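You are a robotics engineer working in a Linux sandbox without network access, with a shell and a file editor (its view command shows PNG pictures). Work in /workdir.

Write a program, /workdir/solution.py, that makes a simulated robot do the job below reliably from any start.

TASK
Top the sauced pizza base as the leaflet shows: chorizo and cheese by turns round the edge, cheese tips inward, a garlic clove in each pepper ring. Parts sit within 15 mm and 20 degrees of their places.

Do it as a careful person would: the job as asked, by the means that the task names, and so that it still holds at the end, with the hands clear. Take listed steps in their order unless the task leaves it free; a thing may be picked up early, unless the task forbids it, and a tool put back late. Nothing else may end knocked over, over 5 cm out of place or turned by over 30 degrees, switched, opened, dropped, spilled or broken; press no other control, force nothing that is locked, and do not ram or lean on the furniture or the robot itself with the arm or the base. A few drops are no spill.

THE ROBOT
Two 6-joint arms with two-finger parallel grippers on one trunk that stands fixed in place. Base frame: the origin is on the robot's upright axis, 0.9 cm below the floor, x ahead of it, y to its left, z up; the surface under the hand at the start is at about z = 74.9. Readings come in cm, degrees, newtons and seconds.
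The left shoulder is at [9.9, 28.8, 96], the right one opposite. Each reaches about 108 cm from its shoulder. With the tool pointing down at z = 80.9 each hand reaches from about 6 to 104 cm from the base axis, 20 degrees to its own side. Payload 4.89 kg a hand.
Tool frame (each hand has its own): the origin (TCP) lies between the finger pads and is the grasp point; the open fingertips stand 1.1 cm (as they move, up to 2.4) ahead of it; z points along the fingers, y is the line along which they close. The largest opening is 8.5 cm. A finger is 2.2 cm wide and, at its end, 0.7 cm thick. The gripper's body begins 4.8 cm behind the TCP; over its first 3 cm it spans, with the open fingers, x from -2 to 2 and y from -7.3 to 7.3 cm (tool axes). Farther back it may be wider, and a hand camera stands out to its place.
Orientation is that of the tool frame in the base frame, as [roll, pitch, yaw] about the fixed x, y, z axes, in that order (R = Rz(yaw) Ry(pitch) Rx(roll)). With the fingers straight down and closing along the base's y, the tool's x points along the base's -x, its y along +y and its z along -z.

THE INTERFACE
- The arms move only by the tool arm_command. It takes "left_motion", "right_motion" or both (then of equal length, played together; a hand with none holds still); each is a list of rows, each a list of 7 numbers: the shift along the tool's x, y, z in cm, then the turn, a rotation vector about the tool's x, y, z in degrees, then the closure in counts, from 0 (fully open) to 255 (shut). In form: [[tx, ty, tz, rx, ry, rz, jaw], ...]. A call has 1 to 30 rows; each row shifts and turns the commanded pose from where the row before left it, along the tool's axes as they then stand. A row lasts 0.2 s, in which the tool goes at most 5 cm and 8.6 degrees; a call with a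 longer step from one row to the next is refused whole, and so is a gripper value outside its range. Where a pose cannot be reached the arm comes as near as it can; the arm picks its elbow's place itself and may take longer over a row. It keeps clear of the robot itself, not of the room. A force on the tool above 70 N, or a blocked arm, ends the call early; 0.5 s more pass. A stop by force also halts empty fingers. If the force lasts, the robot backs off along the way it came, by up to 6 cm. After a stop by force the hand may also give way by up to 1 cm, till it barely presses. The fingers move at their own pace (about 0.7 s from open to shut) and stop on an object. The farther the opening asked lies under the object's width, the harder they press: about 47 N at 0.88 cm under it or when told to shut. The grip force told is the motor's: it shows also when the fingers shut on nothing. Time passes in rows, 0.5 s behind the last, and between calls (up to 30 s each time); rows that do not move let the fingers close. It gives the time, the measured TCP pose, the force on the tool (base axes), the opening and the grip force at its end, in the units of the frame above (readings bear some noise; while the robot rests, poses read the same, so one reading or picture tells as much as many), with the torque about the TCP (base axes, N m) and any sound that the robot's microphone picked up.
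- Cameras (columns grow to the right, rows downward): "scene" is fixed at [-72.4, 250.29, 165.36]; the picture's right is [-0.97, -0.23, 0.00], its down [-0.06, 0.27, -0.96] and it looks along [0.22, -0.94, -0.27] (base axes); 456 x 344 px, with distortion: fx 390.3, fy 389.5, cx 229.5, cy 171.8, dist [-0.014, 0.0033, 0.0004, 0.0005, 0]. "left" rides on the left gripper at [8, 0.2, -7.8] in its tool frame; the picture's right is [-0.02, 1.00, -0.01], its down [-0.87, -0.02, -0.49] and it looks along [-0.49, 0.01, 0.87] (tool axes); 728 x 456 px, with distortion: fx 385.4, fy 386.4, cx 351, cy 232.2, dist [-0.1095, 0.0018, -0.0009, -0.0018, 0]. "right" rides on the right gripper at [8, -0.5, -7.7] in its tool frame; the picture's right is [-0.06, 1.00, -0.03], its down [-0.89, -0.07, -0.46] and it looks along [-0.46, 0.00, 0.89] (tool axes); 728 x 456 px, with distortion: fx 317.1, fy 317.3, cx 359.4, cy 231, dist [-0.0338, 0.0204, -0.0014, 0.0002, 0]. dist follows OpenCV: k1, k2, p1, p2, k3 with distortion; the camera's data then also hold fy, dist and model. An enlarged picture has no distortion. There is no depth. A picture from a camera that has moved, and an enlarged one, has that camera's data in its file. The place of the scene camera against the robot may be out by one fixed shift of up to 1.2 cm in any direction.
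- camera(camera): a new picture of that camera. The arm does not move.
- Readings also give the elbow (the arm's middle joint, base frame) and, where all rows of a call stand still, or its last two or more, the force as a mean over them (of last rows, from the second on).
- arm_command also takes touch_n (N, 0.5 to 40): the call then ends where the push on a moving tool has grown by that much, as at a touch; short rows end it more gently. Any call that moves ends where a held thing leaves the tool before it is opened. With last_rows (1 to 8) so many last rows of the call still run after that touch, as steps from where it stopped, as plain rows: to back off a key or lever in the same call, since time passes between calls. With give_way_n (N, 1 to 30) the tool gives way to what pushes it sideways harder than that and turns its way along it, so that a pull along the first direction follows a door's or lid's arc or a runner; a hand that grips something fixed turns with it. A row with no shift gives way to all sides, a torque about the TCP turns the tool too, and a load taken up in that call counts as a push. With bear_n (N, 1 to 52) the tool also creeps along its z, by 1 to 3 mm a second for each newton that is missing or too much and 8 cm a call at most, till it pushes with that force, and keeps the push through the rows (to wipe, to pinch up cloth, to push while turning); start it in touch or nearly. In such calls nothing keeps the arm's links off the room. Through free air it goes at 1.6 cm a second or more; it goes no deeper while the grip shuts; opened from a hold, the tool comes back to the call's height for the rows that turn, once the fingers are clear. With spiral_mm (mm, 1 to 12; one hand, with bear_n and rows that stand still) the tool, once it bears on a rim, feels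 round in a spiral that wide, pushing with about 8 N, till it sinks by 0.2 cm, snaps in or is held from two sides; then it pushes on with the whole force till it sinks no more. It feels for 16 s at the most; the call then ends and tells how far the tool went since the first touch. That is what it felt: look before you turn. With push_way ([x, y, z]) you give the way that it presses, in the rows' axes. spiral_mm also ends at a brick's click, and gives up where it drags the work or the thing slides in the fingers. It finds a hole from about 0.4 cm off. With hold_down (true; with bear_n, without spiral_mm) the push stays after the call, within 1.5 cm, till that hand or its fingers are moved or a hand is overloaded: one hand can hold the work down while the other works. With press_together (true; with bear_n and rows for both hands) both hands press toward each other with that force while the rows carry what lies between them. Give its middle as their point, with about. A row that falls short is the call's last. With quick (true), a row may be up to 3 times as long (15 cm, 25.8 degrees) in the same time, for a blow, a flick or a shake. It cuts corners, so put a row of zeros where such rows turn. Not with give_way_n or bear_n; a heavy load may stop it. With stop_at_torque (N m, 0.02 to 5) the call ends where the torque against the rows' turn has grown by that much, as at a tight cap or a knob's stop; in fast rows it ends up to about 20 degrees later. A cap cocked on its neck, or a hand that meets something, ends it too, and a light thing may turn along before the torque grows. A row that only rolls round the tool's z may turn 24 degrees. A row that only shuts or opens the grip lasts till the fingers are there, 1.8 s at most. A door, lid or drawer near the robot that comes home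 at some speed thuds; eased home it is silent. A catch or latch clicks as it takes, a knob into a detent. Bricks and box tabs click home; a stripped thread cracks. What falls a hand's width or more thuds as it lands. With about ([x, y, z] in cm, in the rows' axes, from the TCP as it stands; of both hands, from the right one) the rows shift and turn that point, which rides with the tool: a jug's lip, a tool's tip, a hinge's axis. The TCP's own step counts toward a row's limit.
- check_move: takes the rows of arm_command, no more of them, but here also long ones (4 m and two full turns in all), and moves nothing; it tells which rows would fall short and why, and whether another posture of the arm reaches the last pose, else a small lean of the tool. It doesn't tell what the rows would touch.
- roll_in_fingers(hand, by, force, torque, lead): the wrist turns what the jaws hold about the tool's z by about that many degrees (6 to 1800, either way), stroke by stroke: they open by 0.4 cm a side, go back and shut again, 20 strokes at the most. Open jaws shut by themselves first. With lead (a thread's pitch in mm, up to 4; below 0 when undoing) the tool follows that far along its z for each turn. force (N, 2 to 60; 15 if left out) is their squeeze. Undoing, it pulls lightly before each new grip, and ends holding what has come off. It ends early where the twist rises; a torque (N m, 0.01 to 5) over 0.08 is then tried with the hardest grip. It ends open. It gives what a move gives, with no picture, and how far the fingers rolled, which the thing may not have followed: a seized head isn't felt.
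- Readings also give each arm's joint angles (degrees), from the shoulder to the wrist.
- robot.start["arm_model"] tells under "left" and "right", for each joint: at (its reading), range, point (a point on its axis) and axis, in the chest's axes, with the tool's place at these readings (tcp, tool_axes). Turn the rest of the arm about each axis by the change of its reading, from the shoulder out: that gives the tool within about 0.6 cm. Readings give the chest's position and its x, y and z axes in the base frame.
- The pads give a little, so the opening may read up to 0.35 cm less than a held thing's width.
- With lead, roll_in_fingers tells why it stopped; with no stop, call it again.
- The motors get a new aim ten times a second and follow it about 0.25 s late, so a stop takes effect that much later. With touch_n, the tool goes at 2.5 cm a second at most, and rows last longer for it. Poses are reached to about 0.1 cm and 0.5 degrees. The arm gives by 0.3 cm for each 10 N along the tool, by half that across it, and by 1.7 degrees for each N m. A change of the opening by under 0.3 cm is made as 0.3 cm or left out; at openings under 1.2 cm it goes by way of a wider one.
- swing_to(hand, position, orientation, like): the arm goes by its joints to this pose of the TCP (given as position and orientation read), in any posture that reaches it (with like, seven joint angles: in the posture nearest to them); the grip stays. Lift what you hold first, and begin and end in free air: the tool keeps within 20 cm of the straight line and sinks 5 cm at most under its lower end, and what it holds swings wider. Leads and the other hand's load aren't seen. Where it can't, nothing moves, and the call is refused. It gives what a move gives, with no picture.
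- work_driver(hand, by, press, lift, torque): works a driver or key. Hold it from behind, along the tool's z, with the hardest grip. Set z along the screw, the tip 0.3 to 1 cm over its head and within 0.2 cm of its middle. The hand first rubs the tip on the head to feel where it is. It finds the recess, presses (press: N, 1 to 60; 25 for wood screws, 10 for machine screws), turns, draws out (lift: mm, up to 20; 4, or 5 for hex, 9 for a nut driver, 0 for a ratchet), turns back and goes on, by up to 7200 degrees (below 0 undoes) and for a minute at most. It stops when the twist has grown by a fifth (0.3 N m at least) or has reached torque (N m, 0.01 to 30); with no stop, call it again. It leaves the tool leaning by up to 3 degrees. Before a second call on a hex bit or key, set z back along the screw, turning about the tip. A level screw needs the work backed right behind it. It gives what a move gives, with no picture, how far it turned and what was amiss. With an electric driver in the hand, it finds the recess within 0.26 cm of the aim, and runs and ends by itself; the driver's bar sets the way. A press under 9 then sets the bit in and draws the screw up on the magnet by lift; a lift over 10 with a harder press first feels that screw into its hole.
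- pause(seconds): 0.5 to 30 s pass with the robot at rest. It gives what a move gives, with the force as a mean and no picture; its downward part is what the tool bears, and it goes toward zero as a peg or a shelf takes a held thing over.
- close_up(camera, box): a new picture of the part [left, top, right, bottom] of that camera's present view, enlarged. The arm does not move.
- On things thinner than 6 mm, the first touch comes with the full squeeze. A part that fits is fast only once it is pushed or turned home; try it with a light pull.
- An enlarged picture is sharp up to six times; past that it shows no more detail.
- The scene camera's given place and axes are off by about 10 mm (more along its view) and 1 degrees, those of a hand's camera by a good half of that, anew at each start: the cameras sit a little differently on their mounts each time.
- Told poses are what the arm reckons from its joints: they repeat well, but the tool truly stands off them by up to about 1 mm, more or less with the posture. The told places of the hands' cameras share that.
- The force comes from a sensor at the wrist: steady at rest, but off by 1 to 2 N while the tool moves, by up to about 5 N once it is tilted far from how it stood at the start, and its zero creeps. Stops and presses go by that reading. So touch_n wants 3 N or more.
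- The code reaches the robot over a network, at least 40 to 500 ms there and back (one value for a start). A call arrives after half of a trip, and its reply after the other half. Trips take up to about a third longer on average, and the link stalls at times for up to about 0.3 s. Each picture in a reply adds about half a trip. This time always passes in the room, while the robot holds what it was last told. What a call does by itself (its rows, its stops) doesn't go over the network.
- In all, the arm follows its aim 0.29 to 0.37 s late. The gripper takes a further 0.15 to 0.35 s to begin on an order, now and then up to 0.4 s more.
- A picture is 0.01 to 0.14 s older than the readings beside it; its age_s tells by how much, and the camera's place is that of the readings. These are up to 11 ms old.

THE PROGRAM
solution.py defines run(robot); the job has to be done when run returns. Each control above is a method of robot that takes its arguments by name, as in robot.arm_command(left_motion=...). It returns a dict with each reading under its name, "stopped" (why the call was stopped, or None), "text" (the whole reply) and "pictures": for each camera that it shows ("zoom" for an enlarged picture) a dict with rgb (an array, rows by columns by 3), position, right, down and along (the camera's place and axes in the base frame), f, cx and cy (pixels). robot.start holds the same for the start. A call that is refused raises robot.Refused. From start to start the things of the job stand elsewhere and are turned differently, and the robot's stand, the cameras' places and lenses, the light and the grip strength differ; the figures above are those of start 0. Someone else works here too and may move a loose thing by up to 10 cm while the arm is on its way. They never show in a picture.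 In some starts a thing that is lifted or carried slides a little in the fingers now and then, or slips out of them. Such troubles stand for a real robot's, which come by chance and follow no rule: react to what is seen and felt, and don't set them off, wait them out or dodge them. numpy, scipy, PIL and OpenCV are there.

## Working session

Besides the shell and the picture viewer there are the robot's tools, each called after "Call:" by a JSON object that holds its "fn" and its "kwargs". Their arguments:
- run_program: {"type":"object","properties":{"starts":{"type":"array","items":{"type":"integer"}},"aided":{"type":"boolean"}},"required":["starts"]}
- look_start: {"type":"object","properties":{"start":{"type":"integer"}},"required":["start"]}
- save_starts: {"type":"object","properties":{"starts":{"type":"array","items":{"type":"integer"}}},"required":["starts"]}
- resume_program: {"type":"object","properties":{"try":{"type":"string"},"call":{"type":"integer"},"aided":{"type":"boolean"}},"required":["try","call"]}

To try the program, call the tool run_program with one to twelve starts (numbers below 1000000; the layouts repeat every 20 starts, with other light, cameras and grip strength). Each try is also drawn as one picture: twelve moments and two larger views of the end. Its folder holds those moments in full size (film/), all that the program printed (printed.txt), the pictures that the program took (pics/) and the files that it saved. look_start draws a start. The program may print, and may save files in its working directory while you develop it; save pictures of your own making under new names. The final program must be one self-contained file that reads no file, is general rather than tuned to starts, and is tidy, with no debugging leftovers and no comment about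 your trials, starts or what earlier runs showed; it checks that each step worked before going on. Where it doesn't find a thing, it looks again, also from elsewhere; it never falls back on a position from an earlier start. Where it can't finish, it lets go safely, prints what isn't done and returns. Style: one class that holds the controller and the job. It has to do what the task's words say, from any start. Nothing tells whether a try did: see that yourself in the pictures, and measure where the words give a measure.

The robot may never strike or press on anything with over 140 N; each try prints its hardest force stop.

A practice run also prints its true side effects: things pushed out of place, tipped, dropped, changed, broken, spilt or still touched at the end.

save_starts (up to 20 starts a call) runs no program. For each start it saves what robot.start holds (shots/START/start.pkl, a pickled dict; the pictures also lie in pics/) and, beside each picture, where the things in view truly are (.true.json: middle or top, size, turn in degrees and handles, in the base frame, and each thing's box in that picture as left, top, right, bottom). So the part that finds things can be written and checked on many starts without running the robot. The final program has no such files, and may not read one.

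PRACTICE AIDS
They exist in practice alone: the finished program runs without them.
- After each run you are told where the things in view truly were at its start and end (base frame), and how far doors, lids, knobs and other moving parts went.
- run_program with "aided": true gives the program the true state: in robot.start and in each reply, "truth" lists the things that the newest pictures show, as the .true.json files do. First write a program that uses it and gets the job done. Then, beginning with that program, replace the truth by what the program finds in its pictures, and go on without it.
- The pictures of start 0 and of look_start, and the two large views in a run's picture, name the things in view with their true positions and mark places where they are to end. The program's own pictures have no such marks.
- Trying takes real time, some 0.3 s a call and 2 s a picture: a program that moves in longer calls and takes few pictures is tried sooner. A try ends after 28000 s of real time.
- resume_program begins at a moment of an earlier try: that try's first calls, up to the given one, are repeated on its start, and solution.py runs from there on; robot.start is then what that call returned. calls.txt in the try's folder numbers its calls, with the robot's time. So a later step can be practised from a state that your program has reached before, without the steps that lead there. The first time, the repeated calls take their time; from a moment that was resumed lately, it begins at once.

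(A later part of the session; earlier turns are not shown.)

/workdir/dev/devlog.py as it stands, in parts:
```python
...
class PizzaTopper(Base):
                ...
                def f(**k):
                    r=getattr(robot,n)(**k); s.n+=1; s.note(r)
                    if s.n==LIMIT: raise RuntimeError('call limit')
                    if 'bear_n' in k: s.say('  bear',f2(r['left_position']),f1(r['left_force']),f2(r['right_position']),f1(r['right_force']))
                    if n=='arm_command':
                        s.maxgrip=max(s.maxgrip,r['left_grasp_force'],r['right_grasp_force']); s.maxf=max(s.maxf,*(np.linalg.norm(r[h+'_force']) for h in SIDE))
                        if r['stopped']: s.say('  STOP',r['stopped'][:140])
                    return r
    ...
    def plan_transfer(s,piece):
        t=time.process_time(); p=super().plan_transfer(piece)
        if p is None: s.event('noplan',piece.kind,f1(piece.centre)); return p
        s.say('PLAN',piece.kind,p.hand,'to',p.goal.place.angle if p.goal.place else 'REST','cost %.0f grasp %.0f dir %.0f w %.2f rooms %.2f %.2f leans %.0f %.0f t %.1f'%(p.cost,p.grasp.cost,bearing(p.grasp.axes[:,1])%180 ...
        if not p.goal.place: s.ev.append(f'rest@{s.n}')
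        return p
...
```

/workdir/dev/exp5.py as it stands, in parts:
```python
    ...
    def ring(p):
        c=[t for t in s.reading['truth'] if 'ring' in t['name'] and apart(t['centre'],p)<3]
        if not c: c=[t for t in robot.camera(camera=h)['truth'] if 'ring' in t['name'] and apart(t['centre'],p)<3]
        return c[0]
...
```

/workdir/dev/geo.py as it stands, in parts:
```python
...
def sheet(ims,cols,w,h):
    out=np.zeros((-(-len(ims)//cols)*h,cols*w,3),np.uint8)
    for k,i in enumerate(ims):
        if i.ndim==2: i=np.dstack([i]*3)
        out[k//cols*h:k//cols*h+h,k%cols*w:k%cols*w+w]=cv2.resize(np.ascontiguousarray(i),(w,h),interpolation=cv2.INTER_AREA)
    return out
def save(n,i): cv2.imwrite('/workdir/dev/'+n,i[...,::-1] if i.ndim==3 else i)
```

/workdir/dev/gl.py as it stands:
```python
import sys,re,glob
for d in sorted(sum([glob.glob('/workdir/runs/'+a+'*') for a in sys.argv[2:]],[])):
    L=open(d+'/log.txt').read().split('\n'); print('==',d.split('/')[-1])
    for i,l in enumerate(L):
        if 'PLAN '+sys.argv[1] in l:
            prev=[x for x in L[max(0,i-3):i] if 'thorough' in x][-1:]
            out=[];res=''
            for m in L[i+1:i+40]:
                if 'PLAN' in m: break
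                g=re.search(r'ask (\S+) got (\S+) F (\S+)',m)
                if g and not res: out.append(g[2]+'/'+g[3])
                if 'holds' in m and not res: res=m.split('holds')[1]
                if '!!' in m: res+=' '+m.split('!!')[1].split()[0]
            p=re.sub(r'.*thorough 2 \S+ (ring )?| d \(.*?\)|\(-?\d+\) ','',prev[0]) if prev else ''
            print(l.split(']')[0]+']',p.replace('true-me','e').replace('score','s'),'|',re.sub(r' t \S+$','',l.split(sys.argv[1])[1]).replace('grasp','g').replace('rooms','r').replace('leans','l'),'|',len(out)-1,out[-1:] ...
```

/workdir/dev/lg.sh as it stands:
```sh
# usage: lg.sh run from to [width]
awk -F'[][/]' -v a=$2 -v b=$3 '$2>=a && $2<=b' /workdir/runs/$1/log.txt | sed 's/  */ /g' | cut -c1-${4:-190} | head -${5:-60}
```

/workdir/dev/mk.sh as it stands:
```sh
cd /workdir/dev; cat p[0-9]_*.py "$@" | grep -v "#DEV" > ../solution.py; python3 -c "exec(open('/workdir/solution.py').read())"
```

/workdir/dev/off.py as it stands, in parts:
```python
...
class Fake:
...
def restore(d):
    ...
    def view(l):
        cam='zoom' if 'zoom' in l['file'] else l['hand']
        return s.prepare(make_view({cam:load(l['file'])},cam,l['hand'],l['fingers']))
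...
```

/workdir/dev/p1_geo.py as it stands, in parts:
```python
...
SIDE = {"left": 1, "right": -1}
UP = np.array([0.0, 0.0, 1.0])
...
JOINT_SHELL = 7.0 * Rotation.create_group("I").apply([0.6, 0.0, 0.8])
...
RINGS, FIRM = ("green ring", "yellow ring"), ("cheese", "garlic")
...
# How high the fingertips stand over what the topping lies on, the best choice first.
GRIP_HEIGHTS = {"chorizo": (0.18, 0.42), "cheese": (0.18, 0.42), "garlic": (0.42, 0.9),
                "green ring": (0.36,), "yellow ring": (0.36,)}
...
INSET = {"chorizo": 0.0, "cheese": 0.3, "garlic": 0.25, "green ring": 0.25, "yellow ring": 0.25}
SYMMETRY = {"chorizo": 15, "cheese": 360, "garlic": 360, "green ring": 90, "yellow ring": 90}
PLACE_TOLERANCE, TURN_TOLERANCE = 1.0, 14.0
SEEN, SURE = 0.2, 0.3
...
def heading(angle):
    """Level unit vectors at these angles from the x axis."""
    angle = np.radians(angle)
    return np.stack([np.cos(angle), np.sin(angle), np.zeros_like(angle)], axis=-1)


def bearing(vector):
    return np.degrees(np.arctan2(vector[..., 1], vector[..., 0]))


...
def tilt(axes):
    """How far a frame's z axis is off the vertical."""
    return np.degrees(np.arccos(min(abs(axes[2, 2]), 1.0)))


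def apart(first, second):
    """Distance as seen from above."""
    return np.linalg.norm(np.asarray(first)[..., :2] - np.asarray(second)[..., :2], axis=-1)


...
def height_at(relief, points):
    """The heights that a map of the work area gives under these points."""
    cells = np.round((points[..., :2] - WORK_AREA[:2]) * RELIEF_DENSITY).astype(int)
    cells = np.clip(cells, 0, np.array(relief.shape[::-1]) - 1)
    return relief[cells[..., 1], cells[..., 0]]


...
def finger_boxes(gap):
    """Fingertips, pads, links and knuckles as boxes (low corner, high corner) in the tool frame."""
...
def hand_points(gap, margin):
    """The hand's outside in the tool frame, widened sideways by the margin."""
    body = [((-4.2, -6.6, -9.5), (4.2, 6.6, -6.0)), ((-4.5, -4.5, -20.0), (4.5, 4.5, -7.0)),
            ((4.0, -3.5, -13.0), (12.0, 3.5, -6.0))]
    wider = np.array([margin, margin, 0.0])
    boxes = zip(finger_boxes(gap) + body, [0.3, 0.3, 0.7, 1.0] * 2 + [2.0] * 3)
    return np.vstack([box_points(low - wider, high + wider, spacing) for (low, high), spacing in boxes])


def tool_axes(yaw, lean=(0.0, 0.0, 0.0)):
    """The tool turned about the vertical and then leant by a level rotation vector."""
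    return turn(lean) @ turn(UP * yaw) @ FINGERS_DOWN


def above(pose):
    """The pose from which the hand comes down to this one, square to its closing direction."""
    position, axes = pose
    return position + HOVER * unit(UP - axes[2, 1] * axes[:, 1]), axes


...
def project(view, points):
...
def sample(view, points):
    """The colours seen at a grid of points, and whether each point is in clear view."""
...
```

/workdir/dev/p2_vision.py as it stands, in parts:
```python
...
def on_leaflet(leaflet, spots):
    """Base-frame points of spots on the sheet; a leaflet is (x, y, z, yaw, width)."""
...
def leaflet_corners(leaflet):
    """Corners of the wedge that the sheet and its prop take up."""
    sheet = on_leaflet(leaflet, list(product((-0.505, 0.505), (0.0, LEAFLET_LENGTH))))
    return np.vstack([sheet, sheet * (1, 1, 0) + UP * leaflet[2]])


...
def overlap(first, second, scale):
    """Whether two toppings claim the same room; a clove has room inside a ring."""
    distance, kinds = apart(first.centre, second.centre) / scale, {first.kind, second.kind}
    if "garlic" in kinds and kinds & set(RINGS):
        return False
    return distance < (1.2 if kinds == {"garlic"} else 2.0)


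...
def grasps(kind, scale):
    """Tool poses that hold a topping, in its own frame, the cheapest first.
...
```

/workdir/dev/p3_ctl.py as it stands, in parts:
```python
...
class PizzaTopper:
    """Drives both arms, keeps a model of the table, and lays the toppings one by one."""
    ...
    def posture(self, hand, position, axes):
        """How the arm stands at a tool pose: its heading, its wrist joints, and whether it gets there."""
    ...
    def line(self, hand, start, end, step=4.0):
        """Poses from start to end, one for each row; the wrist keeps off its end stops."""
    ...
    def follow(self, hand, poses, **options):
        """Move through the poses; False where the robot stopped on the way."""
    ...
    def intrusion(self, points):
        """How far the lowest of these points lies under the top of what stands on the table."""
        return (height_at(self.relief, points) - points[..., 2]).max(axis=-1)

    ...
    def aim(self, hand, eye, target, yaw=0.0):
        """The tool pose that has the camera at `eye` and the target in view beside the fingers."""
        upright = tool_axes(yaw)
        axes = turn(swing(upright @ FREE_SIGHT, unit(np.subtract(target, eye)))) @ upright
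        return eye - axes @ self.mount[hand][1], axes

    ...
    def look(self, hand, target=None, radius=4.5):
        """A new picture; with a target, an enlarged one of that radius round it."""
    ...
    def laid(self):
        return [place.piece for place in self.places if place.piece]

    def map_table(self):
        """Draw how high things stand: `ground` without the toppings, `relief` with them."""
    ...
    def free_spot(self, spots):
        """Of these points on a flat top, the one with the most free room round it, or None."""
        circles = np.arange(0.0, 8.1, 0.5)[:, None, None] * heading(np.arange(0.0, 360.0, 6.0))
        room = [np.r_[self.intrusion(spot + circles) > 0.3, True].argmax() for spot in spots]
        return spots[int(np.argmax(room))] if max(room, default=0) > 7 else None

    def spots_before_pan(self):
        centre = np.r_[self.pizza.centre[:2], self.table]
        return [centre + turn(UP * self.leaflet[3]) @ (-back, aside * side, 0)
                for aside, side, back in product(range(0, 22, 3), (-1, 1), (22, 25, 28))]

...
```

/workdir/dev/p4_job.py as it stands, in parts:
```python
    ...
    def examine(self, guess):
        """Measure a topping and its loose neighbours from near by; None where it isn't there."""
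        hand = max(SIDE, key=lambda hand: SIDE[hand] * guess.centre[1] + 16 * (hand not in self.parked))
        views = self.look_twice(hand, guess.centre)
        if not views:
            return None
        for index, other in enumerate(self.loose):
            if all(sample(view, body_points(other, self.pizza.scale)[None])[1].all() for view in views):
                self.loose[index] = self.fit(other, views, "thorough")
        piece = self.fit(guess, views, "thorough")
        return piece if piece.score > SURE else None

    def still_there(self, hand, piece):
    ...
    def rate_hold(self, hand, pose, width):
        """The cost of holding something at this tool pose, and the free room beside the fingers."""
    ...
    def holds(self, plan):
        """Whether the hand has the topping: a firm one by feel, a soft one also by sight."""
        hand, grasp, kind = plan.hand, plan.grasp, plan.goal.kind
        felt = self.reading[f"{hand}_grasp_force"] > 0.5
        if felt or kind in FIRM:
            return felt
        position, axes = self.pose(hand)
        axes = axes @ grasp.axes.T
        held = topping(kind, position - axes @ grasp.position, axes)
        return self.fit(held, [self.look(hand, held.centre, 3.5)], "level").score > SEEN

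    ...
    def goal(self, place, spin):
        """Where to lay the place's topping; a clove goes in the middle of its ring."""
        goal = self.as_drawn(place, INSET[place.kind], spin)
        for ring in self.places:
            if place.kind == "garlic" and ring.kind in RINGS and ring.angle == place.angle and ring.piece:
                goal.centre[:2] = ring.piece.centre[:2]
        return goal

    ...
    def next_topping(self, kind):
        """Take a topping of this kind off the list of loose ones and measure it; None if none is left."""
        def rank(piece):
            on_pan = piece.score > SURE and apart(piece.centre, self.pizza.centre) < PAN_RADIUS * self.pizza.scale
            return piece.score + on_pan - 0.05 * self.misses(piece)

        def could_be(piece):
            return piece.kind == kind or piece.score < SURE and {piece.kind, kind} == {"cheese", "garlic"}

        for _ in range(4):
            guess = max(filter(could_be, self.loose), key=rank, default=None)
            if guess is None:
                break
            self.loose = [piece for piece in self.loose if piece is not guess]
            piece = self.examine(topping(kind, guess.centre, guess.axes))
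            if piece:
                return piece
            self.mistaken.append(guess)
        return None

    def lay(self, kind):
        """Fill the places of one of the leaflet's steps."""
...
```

```bash
cd /workdir/dev && python3 - <<'EOF'
def sub(f,a,b):
    s=open(f).read(); assert s.count(a)==1,(f,a,s.count(a)); open(f,'w').write(s.replace(a,b))
sub('p1_geo.py','"garlic": (0.42, 0.9),','"garlic": (0.2, 0.35),')
sub('p1_geo.py','''SYMMETRY = {''','''# A clove is let go this far over the sauce, so that the thick part of the fingers stays out of its ring.
CLOVE_DROP = 0.14
SYMMETRY = {''')
sub('p4_job.py','''                goal.centre[:2] = ring.piece.centre[:2]
''','''                goal.centre = np.r_[ring.piece.centre[:2], goal.centre[2] + CLOVE_DROP]
''')
sub('p4_job.py','''        return piece if piece.score > SURE else None
''','''        taken = any(overlap(piece, other, self.pizza.scale) for other in self.laid())
        return piece if piece.score > SURE and not taken else None
''')
sub('p4_job.py','''_grasp_force"] > 0.5
''','''_grasp_force"] > (0.55 if kind in FIRM else 1.0)
''')
sub('p4_job.py','''            if piece:
                return piece
            self.mistaken.append(guess)
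''','''            if piece:
                return piece
            self.mistaken.append(guess)
            if guess.score > 1.5 * SURE:
                break
''')
EOF
sh lg.sh 029_start16 494 505 200 8; grep -m1 PIZZA ../runs/029_start16/log.txt; cat mos.py | head -30
```

```text
[494/145] fit level 1 cheese (68.7 2.2 75.2) d (0.03 -0.05 0.00) yaw -124 (-0) tilt 0 score 0.78 true-me (-0.03 0.02 0.03) yaw -0 tilt 0
[498/147] fit thorough 2 cheese (104.4 -13.0 74.0) d (0.06 0.05 0.00) yaw 38 (0) tilt 0 score 0.60 true-me (-0.04 -0.05 -0.02) yaw 0 tilt 0
[498/147] !! noplan cheese (104.4 -13.0 74.0)
[502/149] fit thorough 2 cheese (104.4 -13.0 74.0) d (-0.05 -0.01 0.00) yaw 38 (0) tilt 0 score 0.61 true-me (0.01 -0.04 -0.02) yaw 0 tilt 0
[502/149] !! noplan cheese (104.4 -13.0 74.0)
[73/32] PIZZA (73.76 9.91 74.76) 26.5 k 0.908 table 73.61
from off import *
s=restore('/workdir/runs/'+sys.argv[1]); I=range(12) if len(sys.argv)<3 else range(int(sys.argv[2]),int(sys.argv[3]))
V=[s.view(s.log[i]) for i in I]; s.map_table()
for v in V: hide(v,leaflet_corners(s.leaflet),.3)
p,seen=mosaic(V,s.table+1,8); im=((np.exp(p)-15)*seen[...,None]).clip(0,255).astype(np.uint8)
e=cv2.Canny(((s.relief-s.table).clip(0,3.5)*70).astype(np.uint8),30,60); im[e>0]=(0,255,255); im[s.relief>s.table+50]=(80,0,80)
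save('t.png',np.ascontiguousarray(im[::-1,::-1].transpose(1,0,2))); print(s.leaflet,s.pizza)
```

View /workdir/runs/029_start16/film.png

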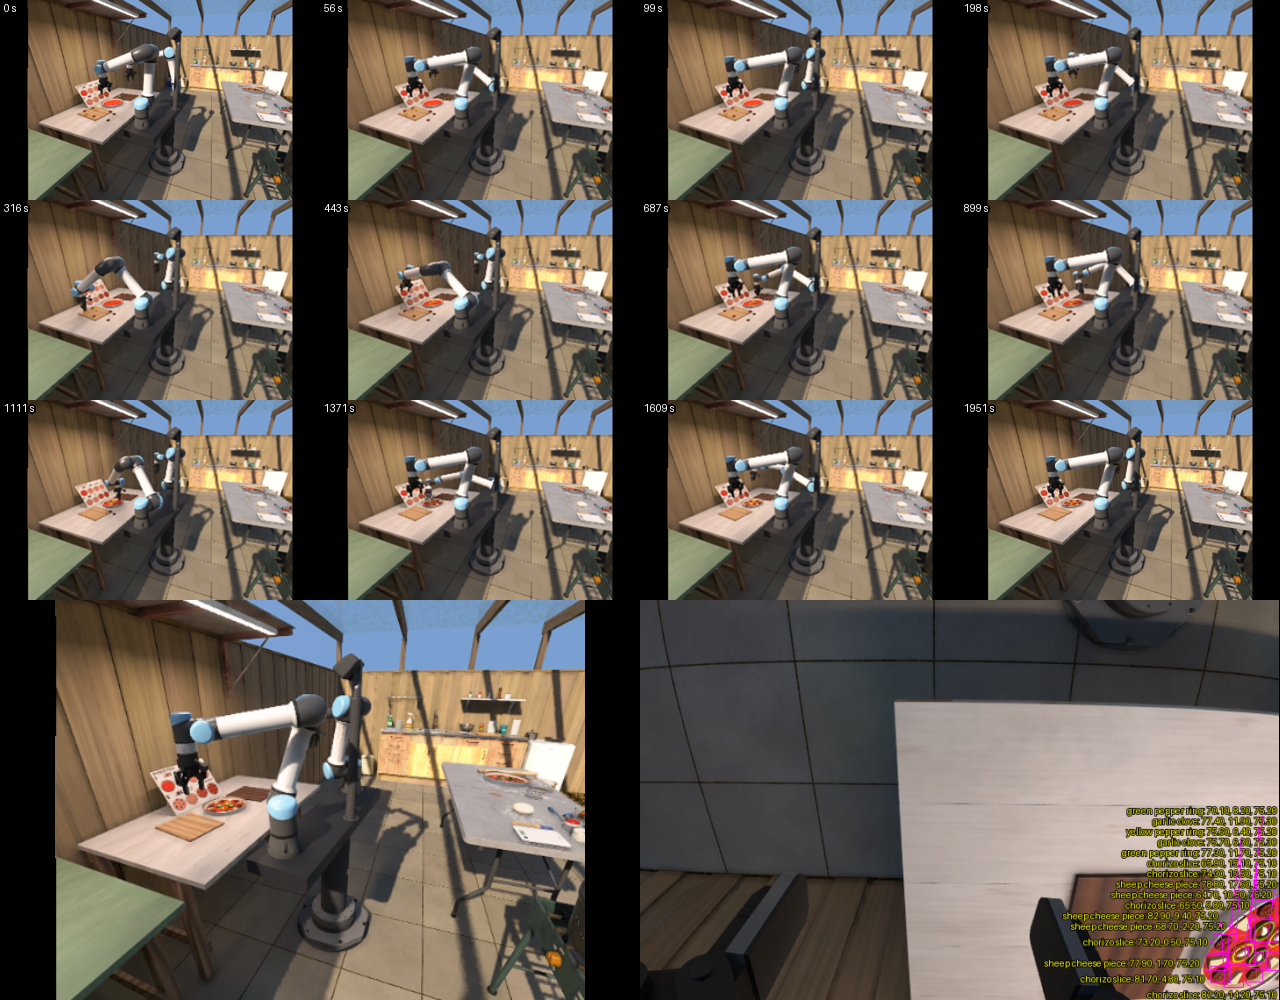

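```bash
cd /workdir/dev && cat > t31.py <<'EOF'
from off import *
s=restore('/workdir/runs/029_start16'); s.map_table()
print(s.leaflet, on_leaflet(s.leaflet,[(.5,0),(.5,.73)]))
p=[f[3] for f in s.fits if f[3].kind=='cheese' and f[3].centre[0]>103][0]
away=heading(s.leaflet[3]); print('depth',(p.centre-s.leaflet[:3])@away,'side',abs((p.centre-s.leaflet[:3])@np.cross(away,UP))-s.leaflet[4]/2, .46*s.leaflet[4])
ims=[]
for i,l in enumerate(s.log):
    if 'zoom' in l['file'] or l['hand']!='right': continue
    v=s.view(l)
    if sample(v,p.centre[None,None])[1].all() and apart(v.eye,p.centre)<28:
        im=v.rgb.astype(np.uint8); C=leaflet_corners(s.leaflet)
        for a,b in ((0,1),(2,3),(1,3),(0,2)):
            P=np.linspace(C[a],C[b],30); P=P[(P-v.eye)@v.axes[2]>3]
            cv2.polylines(im,[project(v,P).astype(np.int32)],False,(0,255,255),1)
        cv2.circle(im,tuple(project(v,p.centre).astype(int).tolist()),25,(255,0,0),1); ims.append(im)
print(len(ims)); save('t.png',sheet(ims[:4],2,728,456))
EOF
python3 t31.py
```

```text
[92.43 12.31 73.61  5.79 41.76] [[ 94.54  -8.46  73.61]
 [109.7   -6.93 100.01]]
depth 9.405596785771994 side 5.466641601476276 19.20805734031114
2
```

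View /workdir/dev/t.png

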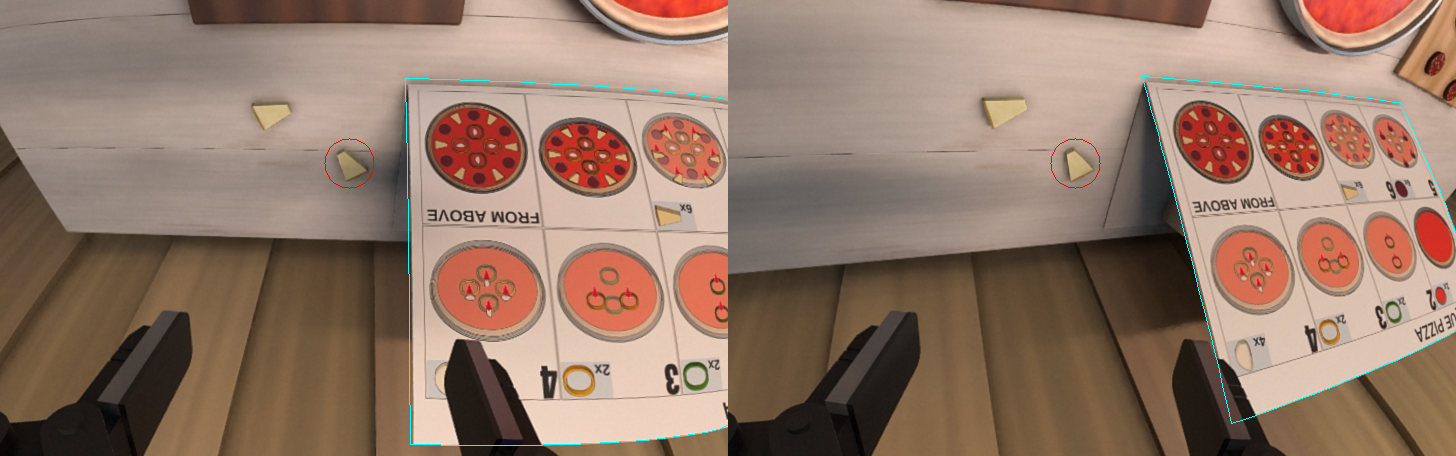

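```bash
cd /workdir/dev && cat > t32.py <<'EOF'
from off import *
s=restore('/workdir/runs/029_start16')
p=[f[3] for f in s.fits if f[3].kind=='cheese' and f[3].centre[0]>103][0]
print([(q.kind,q.centre,round(q.score,2)) for q in s.loose])
s.loose=[q for q in s.loose if apart(q.centre,p.centre)>1]; s.map_table()
print(s.free_spot(s.spots_before_pan()))
pl=s.plan_transfer(p); print(pl and (pl.cost,pl.grasp.cost,tilt(pl.pick[1]),pl.pick_room))
n=0
for g in grasps('cheese',s.pizza.scale):
    pose=(p.centre+p.axes@g.position,p.axes@g.axes); h='right'
    P=s.posture(h,*pose); A=s.posture(h,*above(pose))
    if min(P.spare,A.spare)>-1 and n<60 and abs(g.position[2])<9:
        H=hand_points(round(g.width+.15,2),.075); W=pose[0]+H@pose[1].T; dep=height_at(s.relief,W)-W[:,2]; i=dep.argmax()
        wr=s.intrusion((P.joints[:,None]+JOINT_SHELL).reshape(-1,3))
        if dep[i]<2 and g.cost<130: n+=1; print('dir %.0f lean %.0f cost %.0f spare %.1f %.1f roll %.0f depth %.2f at %s wrist %.1f'%(bearing(g.axes[:,1]),tilt(pose[1]),g.cost,P.spare,A.spare,P.roll,dep[i],H[i],wr),s.rate_hold(h,pose,g.width))
EOF
python3 t32.py | head -50 | cut -c1-400
```

```text
[('cheese', array([104.41, -12.96,  74.02]), np.float64(0.57))]
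[51.89  7.72 73.61]
None
dir 105 lean 45 cost 80 spare 0.3 0.7 roll 41 depth 1.64 at [12.07 -3.58 -6.  ] wrist -6.6 (inf, 0.15)
dir 90 lean 45 cost 82 spare 2.1 2.5 roll 25 depth 1.65 at [12.07 -3.58 -6.  ] wrist -5.5 (inf, 0.15)
dir 90 lean 45 cost 120 spare 1.7 2.1 roll 25 depth 1.65 at [12.07 -3.58 -6.  ] wrist -5.5 (inf, 0.15)
dir 75 lean 45 cost 129 spare 3.4 3.8 roll 12 depth 1.64 at [12.07 -3.58 -6.  ] wrist -5.0 (inf, 0.15)
dir -105 lean 45 cost 129 spare 3.4 3.8 roll 168 depth 1.54 at [ 4.28 -6.67 -6.  ] wrist -5.0 (inf, 0)
```

```bash
cd /workdir/dev && cat > exp6.py <<'EOF'


def run(robot):
    s=PizzaTopper(robot)
    def go(h,q): s.follow(h,s.line(h,s.pose(h),q)+[q]*2)
    R=np.array([62.,-16,102]); go('right',(R,tool_axes(0)))
    T=R+(-3,0,9)
    go('left',s.aim('left',T+(0,38,6),T,-90)); ims=[]
    for yaw in (0,-45,-90):
        go('right',(R,tool_axes(yaw)))
        v=s.look('left',T,13); im=v.rgb.astype(np.uint8).copy(); p,a=s.pose('right')
        for low,high in finger_boxes(8.5)+[((-4.2, -6.6, -9.5), (4.2, 6.6, -6.0)), ((-4.5, -4.5, -20.0), (4.5, 4.5, -7.0)),((4.0, -3.5, -13.0), (12.0, 3.5, -6.0))]:
            C=np.array(list(product(*zip(low,high)))); P=project(v,p+C@a.T).astype(int)
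            for i,j in combinations(range(8),2):
                if (C[i]!=C[j]).sum()==1: cv2.line(im,tuple(P[i].tolist()),tuple(P[j].tolist()),(0,255,255),1)
        ims.append(im)
    ims.append(ims[0]*0)
    cv2.imwrite('hand.png',np.vstack([np.hstack(ims[:2]),np.hstack(ims[2:])])[...,::-1])
EOF
sh mk.sh exp6.py
```

```text
(no output)
```

Call:
{"fn": "run_program", "kwargs": {"starts": [16], "aided": true}}

```text
start 16: the program ran to its end; ended at 17 s after 8 calls; force stops 0; side effects: none; picture: runs/030_start16/film.png
truly, at the start (base frame, cm): chorizo slice middle [85.7, 41.4, 75.1], turned 116.0 degrees; sheep cheese piece middle [84.1, -27.5, 75.2], turned -54.0 degrees; chorizo slice middle [47.0, 43.2, 74.0], turned -112.0 degrees; sheep cheese piece middle [81.9, -36.1, 74.0], turned -73.0 degrees; chorizo slice middle [83.8, 32.2, 75.1], turned -109.0 degrees; sheep cheese piece middle [48.7, -9.3, 74.0], turned 70.0 degrees; chorizo slice middle [51.1, 30.6, 74.0], turned 74.0 degrees; sheep cheese piece middle [99.3, -21.2, 74.0], turned -66.0 degrees; chorizo slice middle [58.1, 29.4, 75.1], turned 150.0 degrees; sheep cheese piece middle [104.4, -13.0, 74.0], turned 38.0 degrees; chorizo slice middle [65.2, 45.4, 75.1], turned 92.0 degrees; sheep cheese piece middle [72.6, -37.3, 74.0], turned -120.0 degrees; green pepper ring middle [78.4, -14.0, 75.2], turned 119.0 degrees; garlic clove middle [83.5, 46.4, 75.3], turned -9.0 degrees; yellow pepper ring middle [75.8, 46.5, 75.2], turned -99.0 degrees; garlic clove middle [82.5, -8.1, 75.3], turned -20.0 degrees
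truly, at the end (base frame, cm): chorizo slice middle [85.7, 41.4, 75.1], turned 116.0 degrees; sheep cheese piece middle [84.1, -27.5, 75.2], turned -54.0 degrees; chorizo slice middle [47.0, 43.2, 74.0], turned -112.0 degrees; sheep cheese piece middle [81.9, -36.1, 74.0], turned -73.0 degrees; chorizo slice middle [83.8, 32.2, 75.1], turned -109.0 degrees; sheep cheese piece middle [48.7, -9.3, 74.0], turned 70.0 degrees; chorizo slice middle [51.1, 30.6, 74.0], turned 74.0 degrees; sheep cheese piece middle [99.3, -21.2, 74.0], turned -66.0 degrees; chorizo slice middle [58.1, 29.4, 75.1], turned 150.0 degrees; sheep cheese piece middle [104.4, -13.0, 74.0], turned 38.0 degrees; chorizo slice middle [65.2, 45.4, 75.1], turned 92.0 degrees; sheep cheese piece middle [72.6, -37.3, 74.0], turned -120.0 degrees; green pepper ring middle [78.4, -14.0, 75.2], turned 119.0 degrees; garlic clove middle [83.5, 46.4, 75.3], turned -9.0 degrees; yellow pepper ring middle [75.8, 46.5, 75.2], turned -99.0 degrees; garlic clove middle [82.5, -8.1, 75.3], turned -20.0 degrees
```

View /workdir/runs/030_start16/hand.png

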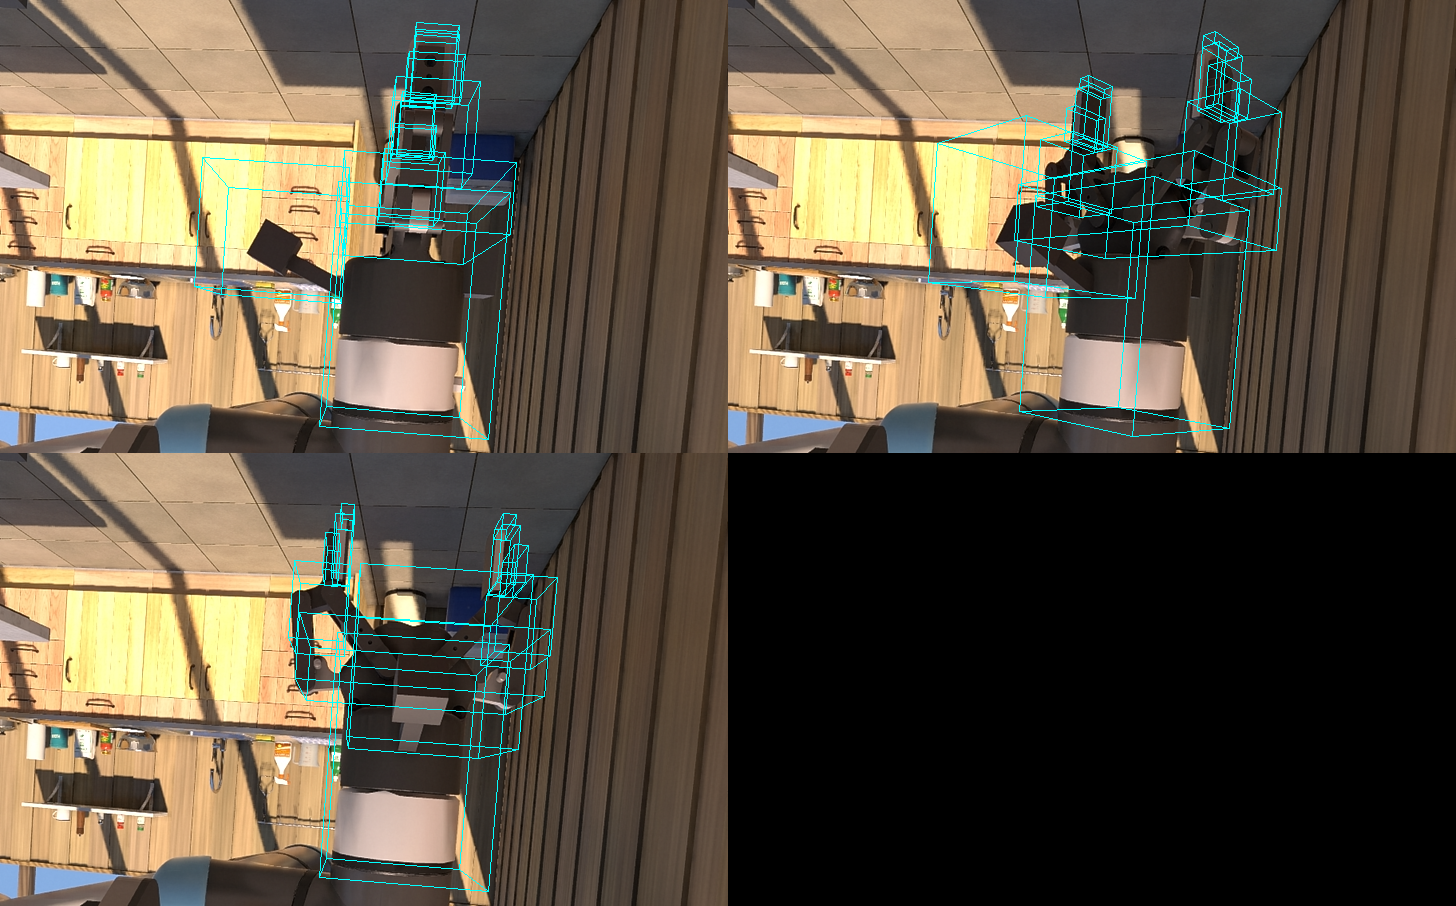

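```bash
cd /workdir/dev && python3 - <<'EOF'
def sub(f,a,b):
    s=open(f).read(); assert s.count(a)==1,(f,a,s.count(a)); open(f,'w').write(s.replace(a,b))
sub('p1_geo.py','''    body = [((-4.2, -6.6, -9.5), (4.2, 6.6, -6.0)), ((-4.5, -4.5, -20.0), (4.5, 4.5, -7.0)),
            ((4.0, -3.5, -13.0), (12.0, 3.5, -6.0))]
''','''    palm, flange = ((-2.8, -6.8, -11.0), (2.8, 6.8, -6.0)), ((-4.5, -4.5, -20.0), (4.5, 4.5, -10.0))
    camera = ((4.0, -3.0, -13.5), (10.8, 3.0, -7.5))
''')
sub('p1_geo.py','finger_boxes(gap) + body,','finger_boxes(gap) + [palm, flange, camera],')
EOF
python3 - <<'EOF'
from off import *
M=[]
for n in range(20):
    s=PizzaTopper(Fake(n)); M+=[s.mount[h][1] for h in SIDE]
print(np.min(M,0),np.max(M,0),M[33])
EOF
python3 t32.py | head -20 | cut -c1-200; timeout 550 python3 t21.py | cut -c1-330
```

```text
[ 7.3 -0.6 -8. ] [ 8.55  0.61 -7.31] [ 8.17  0.07 -7.69]
[('cheese', array([104.41, -12.96,  74.02]), np.float64(0.57))]
[51.89  7.72 73.61]
(np.float64(129.05031093997067), 80.25, np.float64(45.0), 0.45)
dir 75 lean 45 cost 80 spare 2.9 3.3 roll 11 depth 1.46 at [-2.88  6.88 -6.  ] wrist -5.0 (inf, 0.15)
dir -105 lean 45 cost 80 spare 2.9 3.3 roll 169 depth 1.46 at [ 2.88 -6.88 -6.  ] wrist -5.0 (inf, 0)
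dir 105 lean 45 cost 80 spare 0.3 0.7 roll 41 depth -0.13 at [ 1.18 -2.21  2.39] wrist -6.6 (np.float64(22.571429416632583), 0.45)
dir -75 lean 45 cost 80 spare 0.3 0.7 roll 139 depth -0.13 at [-1.18 -2.21  2.39] wrist -6.6 (np.float64(25.49183588948987), 0.45)
dir 90 lean 45 cost 82 spare 2.1 2.5 roll 25 depth -0.13 at [ 1.18 -2.26  2.38] wrist -5.5 (np.float64(22.093996600213178), 0.45)
dir -90 lean 45 cost 82 spare 2.1 2.5 roll 155 depth -0.13 at [-1.18 -2.26  2.38] wrist -5.5 (np.float64(25.96926870590928), 0.45)
dir 90 lean 30 cost 120 spare -0.7 -0.6 roll 29 depth 1.26 at [-2.88  6.88 -6.  ] wrist -11.6 (inf, 0)
dir 90 lean 45 cost 120 spare 1.7 2.1 roll 25 depth -0.13 at [ 1.18 -2.26  2.38] wrist -5.5 (np.float64(61.08937641983837), 0.15)
dir -90 lean 45 cost 120 spare 1.7 2.1 roll 155 depth -0.13 at [-1.18 -2.26  2.38] wrist -5.5 (np.float64(64.97388888628409), 0.15)
dir 75 lean 45 cost 129 spare 3.4 3.8 roll 12 depth 0.79 at [-2.88  6.88 -6.  ] wrist -5.0 (np.float64(209.49754600843067), 0.15)
dir -105 lean 45 cost 129 spare 3.4 3.8 roll 168 depth 0.79 at [ 2.88 -6.88 -6.  ] wrist -5.0 (inf, 0)
   >> rt6 garlic [107.1   26.6   74.72] yaw 69 tilt 0 cost 134 grasp 59  pick cost 7 lean 30 spare 1.4 depth -0.17 at tool [ 1.18 -2.16  2.4 ] world [105.9   24.76] h 0.0;
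   >> 101 cheese [105.6  -32.6   74.03] yaw -18 tilt 0 cost 127 grasp 105  pick cost 7 lean 30 spare 2.4 depth -0.15 at tool [ 1.18 -2.33  2.37] world [106.18 -35.47] h 0.0;
   >> 112 cheese [ 75.2  -11.3   74.93] yaw 108 tilt 0 cost 120 grasp 70  pick cost 26 lean 0 spare 5.4 depth -0.19 at tool [-1.18 -2.35  2.37] world [ 72.36 -11.57] h 0.0;
   >> 115 garlic [100.3   25.6   74.16] yaw 60 tilt 0 cost 160 grasp 72  pick cost 4 lean 15 spare 3.0 depth -0.19 at tool [ 1.18 -2.16  2.4 ] world [97.97 24.43] h 0.0;
   >> 115 cheese [106.9  -25.7   74.02] yaw -110 tilt 0 cost 208 grasp 80  pick cost 23 lean 45 spare 1.3 depth -0.13 at tool [ 1.18 -2.33  2.37] world [108.3  -28.63] h 0.0;
   >> 116 garlic [97.6  38.7  74.14] yaw -123 tilt 0 cost 147 grasp 59  pick cost 17 lean 30 spare 10.6 depth -0.17 at tool [ 1.18 -2.05  2.41] world [96.46 36.97] h 0.0;
   >> 116 cheese [104.4 -13.   74. ] yaw 38 tilt 0 cost 129 grasp 80  pick cost 25 lean 45 spare 0.6 depth -0.13 at tool [-1.18 -2.21  2.39] world [103.81 -10.87] h 0.0;
   >> 119 garlic [ 99.4  -27.9   75.26] yaw 104 tilt 0 cost 136 grasp 44  pick cost 3 lean 15 spare 1.0 depth -0.18 at tool [ 1.18 -1.7   2.44] world [ 97.58 -28.7 ] h 0.0;
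rt5 k1.03 |gre 2 2 |yel 1 2 |gar 26 25 124R(87,19)d2 27 30 |cho 1 6 0 1 2 2 |che 13 15 14 14 48 51 t2.4
rt6 k1.00 |gre 1 2 |yel 2 1 |gar 134R(107,27)d2 26 48 49 |cho 1 1 2 2 2 19 |che 12 19 20 73R(108,-34) 17 51 52 t1.6
101 k0.99 |gre 2 1 |yel 1 1 |gar 95R(93,38) 46 53 60 |cho 0 2 1 2 5 6 |che 127d105 14 17 19 50 51 t2.4
107 k0.98 |gre 1 1 |yel 1 3 |gar 109R(88,26)d120 28 29 32 30 |cho 0 0 0 2 2 4 |che 20 28 74 28 50 75d90 t2.3
108 k0.97 |gre 1 2 |yel 1 1 |gar 137R(104,33)d2 29 31 30 32 |cho 1 1 1 2 2 3 |che 73d90 20 129d75 28 29 53 t1.7
109 k1.03 |gre 1 1 |yel 1 1 |gar 26 27 28 |cho 1 1 49 1 2 3 |che 14 15 76d90 15 51 51 t1.0
110 k1.02 |gre 1 2 |yel 1 1 |gar 49 29 28 48 |cho 0 2 1 8 3 10 |che 13 15 42 16 38 50 t0.9
111 k0.97 |gre 1 1 |yel 3 2 |gar 53 29 30 |cho 1 2 2 2 4 2 |che 17 28 27 27 49 109 t1.7
112 k1.01 |gre 2 2 |yel 1 |gar 4 26 26 |cho 0 0 2 2 2 8 |che 12 13 120d75 16 19 53 t1.2
114 k0.92 |gre 2 2 |yel 0 1 |gar 31 32 54 32 |cho 0 2 2 2 2 5 |che 25 27 71d90 27 53 72d90 t1.6
115 k0.99 |gre 3 0 |yel 1 0 |gar 25 29 160R(100,26)d2 48 49 |cho 0 1 2 2 1 2 |che 18 19 20 22 208R(107,-26)d75 48 52 t1.9
116 k0.91 |gre 2 1 |yel 1 1 |gar 30 30 147R(98,39)d2 29 31 |cho 1 1 1 2 2 3 |che 27 28 25 31 129d105 49 t1.7
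118 k1.02 |gre 7 3 |yel 2 1 |gar 27 24 28 89R(87,-26) 46 |cho 1 1 2 2 2 1 |che 12 73 15 14 50 52 t1.7
119 k0.91 |gre 1 1 |yel 1 1 |gar 76 57 33 136R(99,-28)d120 53 |cho 1 1 1 2 3 5 |che 26 29 27 31 95d90 75 t1.9
```

```bash
cd /workdir/dev && python3 gl.py cheese 029 | sed 's/^\(\[[0-9]*\)[^|]*|/\1/' | grep -v 'dir 0 .* l 0 0 | [1-4] .*True F [0-9.]*$' | cut -c1-130 | head -50; sh mk.sh devlog.py
```

```text
== 029_start10
[446  right to 90.0 cost 72 g 34 dir 0 w 3.97 r 0.90 0.30 l 37 0 | 3 ['3.97/1.3']  True F 1.1
== 029_start11
[344  right to 150.0 cost 19 g 2 dir 0 w 3.78 r 1.30 0.45 l 15 15 | 2 ['3.75/1.2']  True F 1.3
[362  right to 330.0 cost 20 g 2 dir 0 w 3.78 r 1.30 0.45 l 15 15 | 3 ['3.75/2.9']  True F 2.8
== 029_start12
[385  right to 90.0 cost 147 g 70 dir 75 w 2.96 r 0.15 0.30 l 0 0 | 2 ['2.99/1.6']  True F 1.6
== 029_start14
[435  right to 330.0 cost 27 g 0 dir 0 w 3.60 r 1.30 0.30 l 0 0 | 7 ['3.56/2.1']  True F 1.9
[477  right to 90.0 cost 72 g 62 dir 90 w 2.80 r 1.30 0.65 l 15 15 | 2 ['2.83/1.9']  True F 1.8
[495  right to 270.0 cost 74 g 62 dir 90 w 2.80 r 1.30 0.65 l 14 15 | 2 ['2.83/1.7']  True F 1.5
== 029_start16
[480  right to 210.0 cost 27 g 0 dir 0 w 3.54 r 1.30 0.30 l 0 0 | 2 ['3.52/3.8']  True F 3.9 noplan noplan
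[524  right to 90.0 cost 218 g 130 dir 105 w 2.63 r 0.15 0.45 l 45 45 | 2 ['2.68/2.6']  True F 3.2
[546  left to 30.0 cost 30 g 0 dir 0 w 3.54 r 1.30 0.30 l 0 0 | 2 ['3.52/1.4']  True F 2.0 noplan noplan
[574  right to 330.0 cost 31 g 2 dir 0 w 3.54 r 1.30 0.30 l 15 15 | 2 ['3.52/3.0']  True F 3.4
[592  right to 270.0 cost 49 g 22 dir 0 w 3.54 r 1.30 0.30 l 15 15 | 2 ['3.52/3.4']  True F 3.4 noplan noplan noplan noplan noplan
== 029_start17
[621  right to 270.0 cost 145 g 105 dir 75 w 2.65 r 0.90 0.30 l 30 30 | 2 ['2.67/2.9']  True F 2.9
== 029_start19
[488  right to 330.0 cost 32 g 2 dir 0 w 3.53 r 1.30 0.30 l 15 15 | 3 ['3.51/2.7']  True F 2.6
[526  right to 90.0 cost 107 g 69 dir 90 w 2.75 r 0.90 0.30 l 30 30 | 2 ['2.79/1.6']  True F 1.5
== 029_start2
[409  right to 330.0 cost 20 g 2 dir 0 w 3.85 r 1.30 0.45 l 15 15 | 3 ['3.85/1.4']  True F 1.4
[428  right to 30.0 cost 20 g 2 dir 0 w 3.85 r 1.30 0.45 l 15 15 | 3 ['3.85/3.3']  True F 2.6
[447  right to 210.0 cost 18 g 2 dir 0 w 3.85 r 1.30 0.45 l 15 15 | -1 []  doubt notthere
[457  right to 210.0 cost 21 g 2 dir 0 w 3.85 r 1.30 0.45 l 15 15 | 4 ['3.85/2.3']  True F 2.1
[477  right to 270.0 cost 49 g 24 dir 0 w 3.85 r 1.30 0.30 l 0 0 | 3 ['3.85/1.5']  True F 1.3 notthere notthere notthere search
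== 029_start3
[459  right to 30.0 cost 20 g 2 dir 0 w 3.85 r 1.30 0.45 l 15 15 | 3 ['3.80/2.2']  True F 2.1
[478  right to 210.0 cost 19 g 2 dir 0 w 3.85 r 1.30 0.45 l 15 15 | 3 ['3.80/1.5']  True F 1.7
[497  right to 330.0 cost 20 g 2 dir 0 w 3.85 r 1.30 0.45 l 15 15 | 3 ['3.80/1.9']  True F 1.6
[516  right to 90.0 cost 247 g 24 dir 0 w 3.85 r 0.15 0.30 l 0 0 | 0 ['4.28/0.0']  touch
[543  right to 90.0 cost 226 g 178 dir 105 w 2.91 r 0.30 0.45 l 30 30 | 2 ['2.88/1.3']  True F 1.5
== 029_start4
[403  right to 210.0 cost 19 g 2 dir 0 w 3.78 r 1.30 0.45 l 15 15 | 2 ['3.75/1.8']  True F 1.5
[458  left to 30.0 cost 40 g 2 dir 0 w 3.78 r 1.30 0.45 l 15 15 | 3 ['3.75/2.4']  True F 2.6
[498  left to 90.0 cost 76 g 62 dir 90 w 2.95 r 1.30 0.90 l 15 15 | 1 ['3.00/1.5']  True F 1.7
== 029_start7
[602  right to 210.0 cost 18 g 2 dir 0 w 3.80 r 1.30 0.45 l 15 15 | 5 ['3.75/1.5']  True F 1.4
[623  right to 150.0 cost 20 g 2 dir 0 w 3.80 r 1.30 0.45 l 15 15 | 2 ['3.75/2.2']  True F 1.7
[659  right to 90.0 cost 71 g 62 dir 90 w 2.96 r 0.90 0.90 l 15 15 | 2 ['3.00/1.5']  True F 1.4
[697  right to 270.0 cost 82 g 22 dir 0 w 3.80 r 0.65 0.15 l 25 15 | 3 ['3.75/4.4']  True F 4.1
== 029_start9
[419  right to 90.0 cost 72 g 62 dir 90 w 3.14 r 1.30 0.65 l 15 15 | 1 ['3.19/2.0']  True F 1.5
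```

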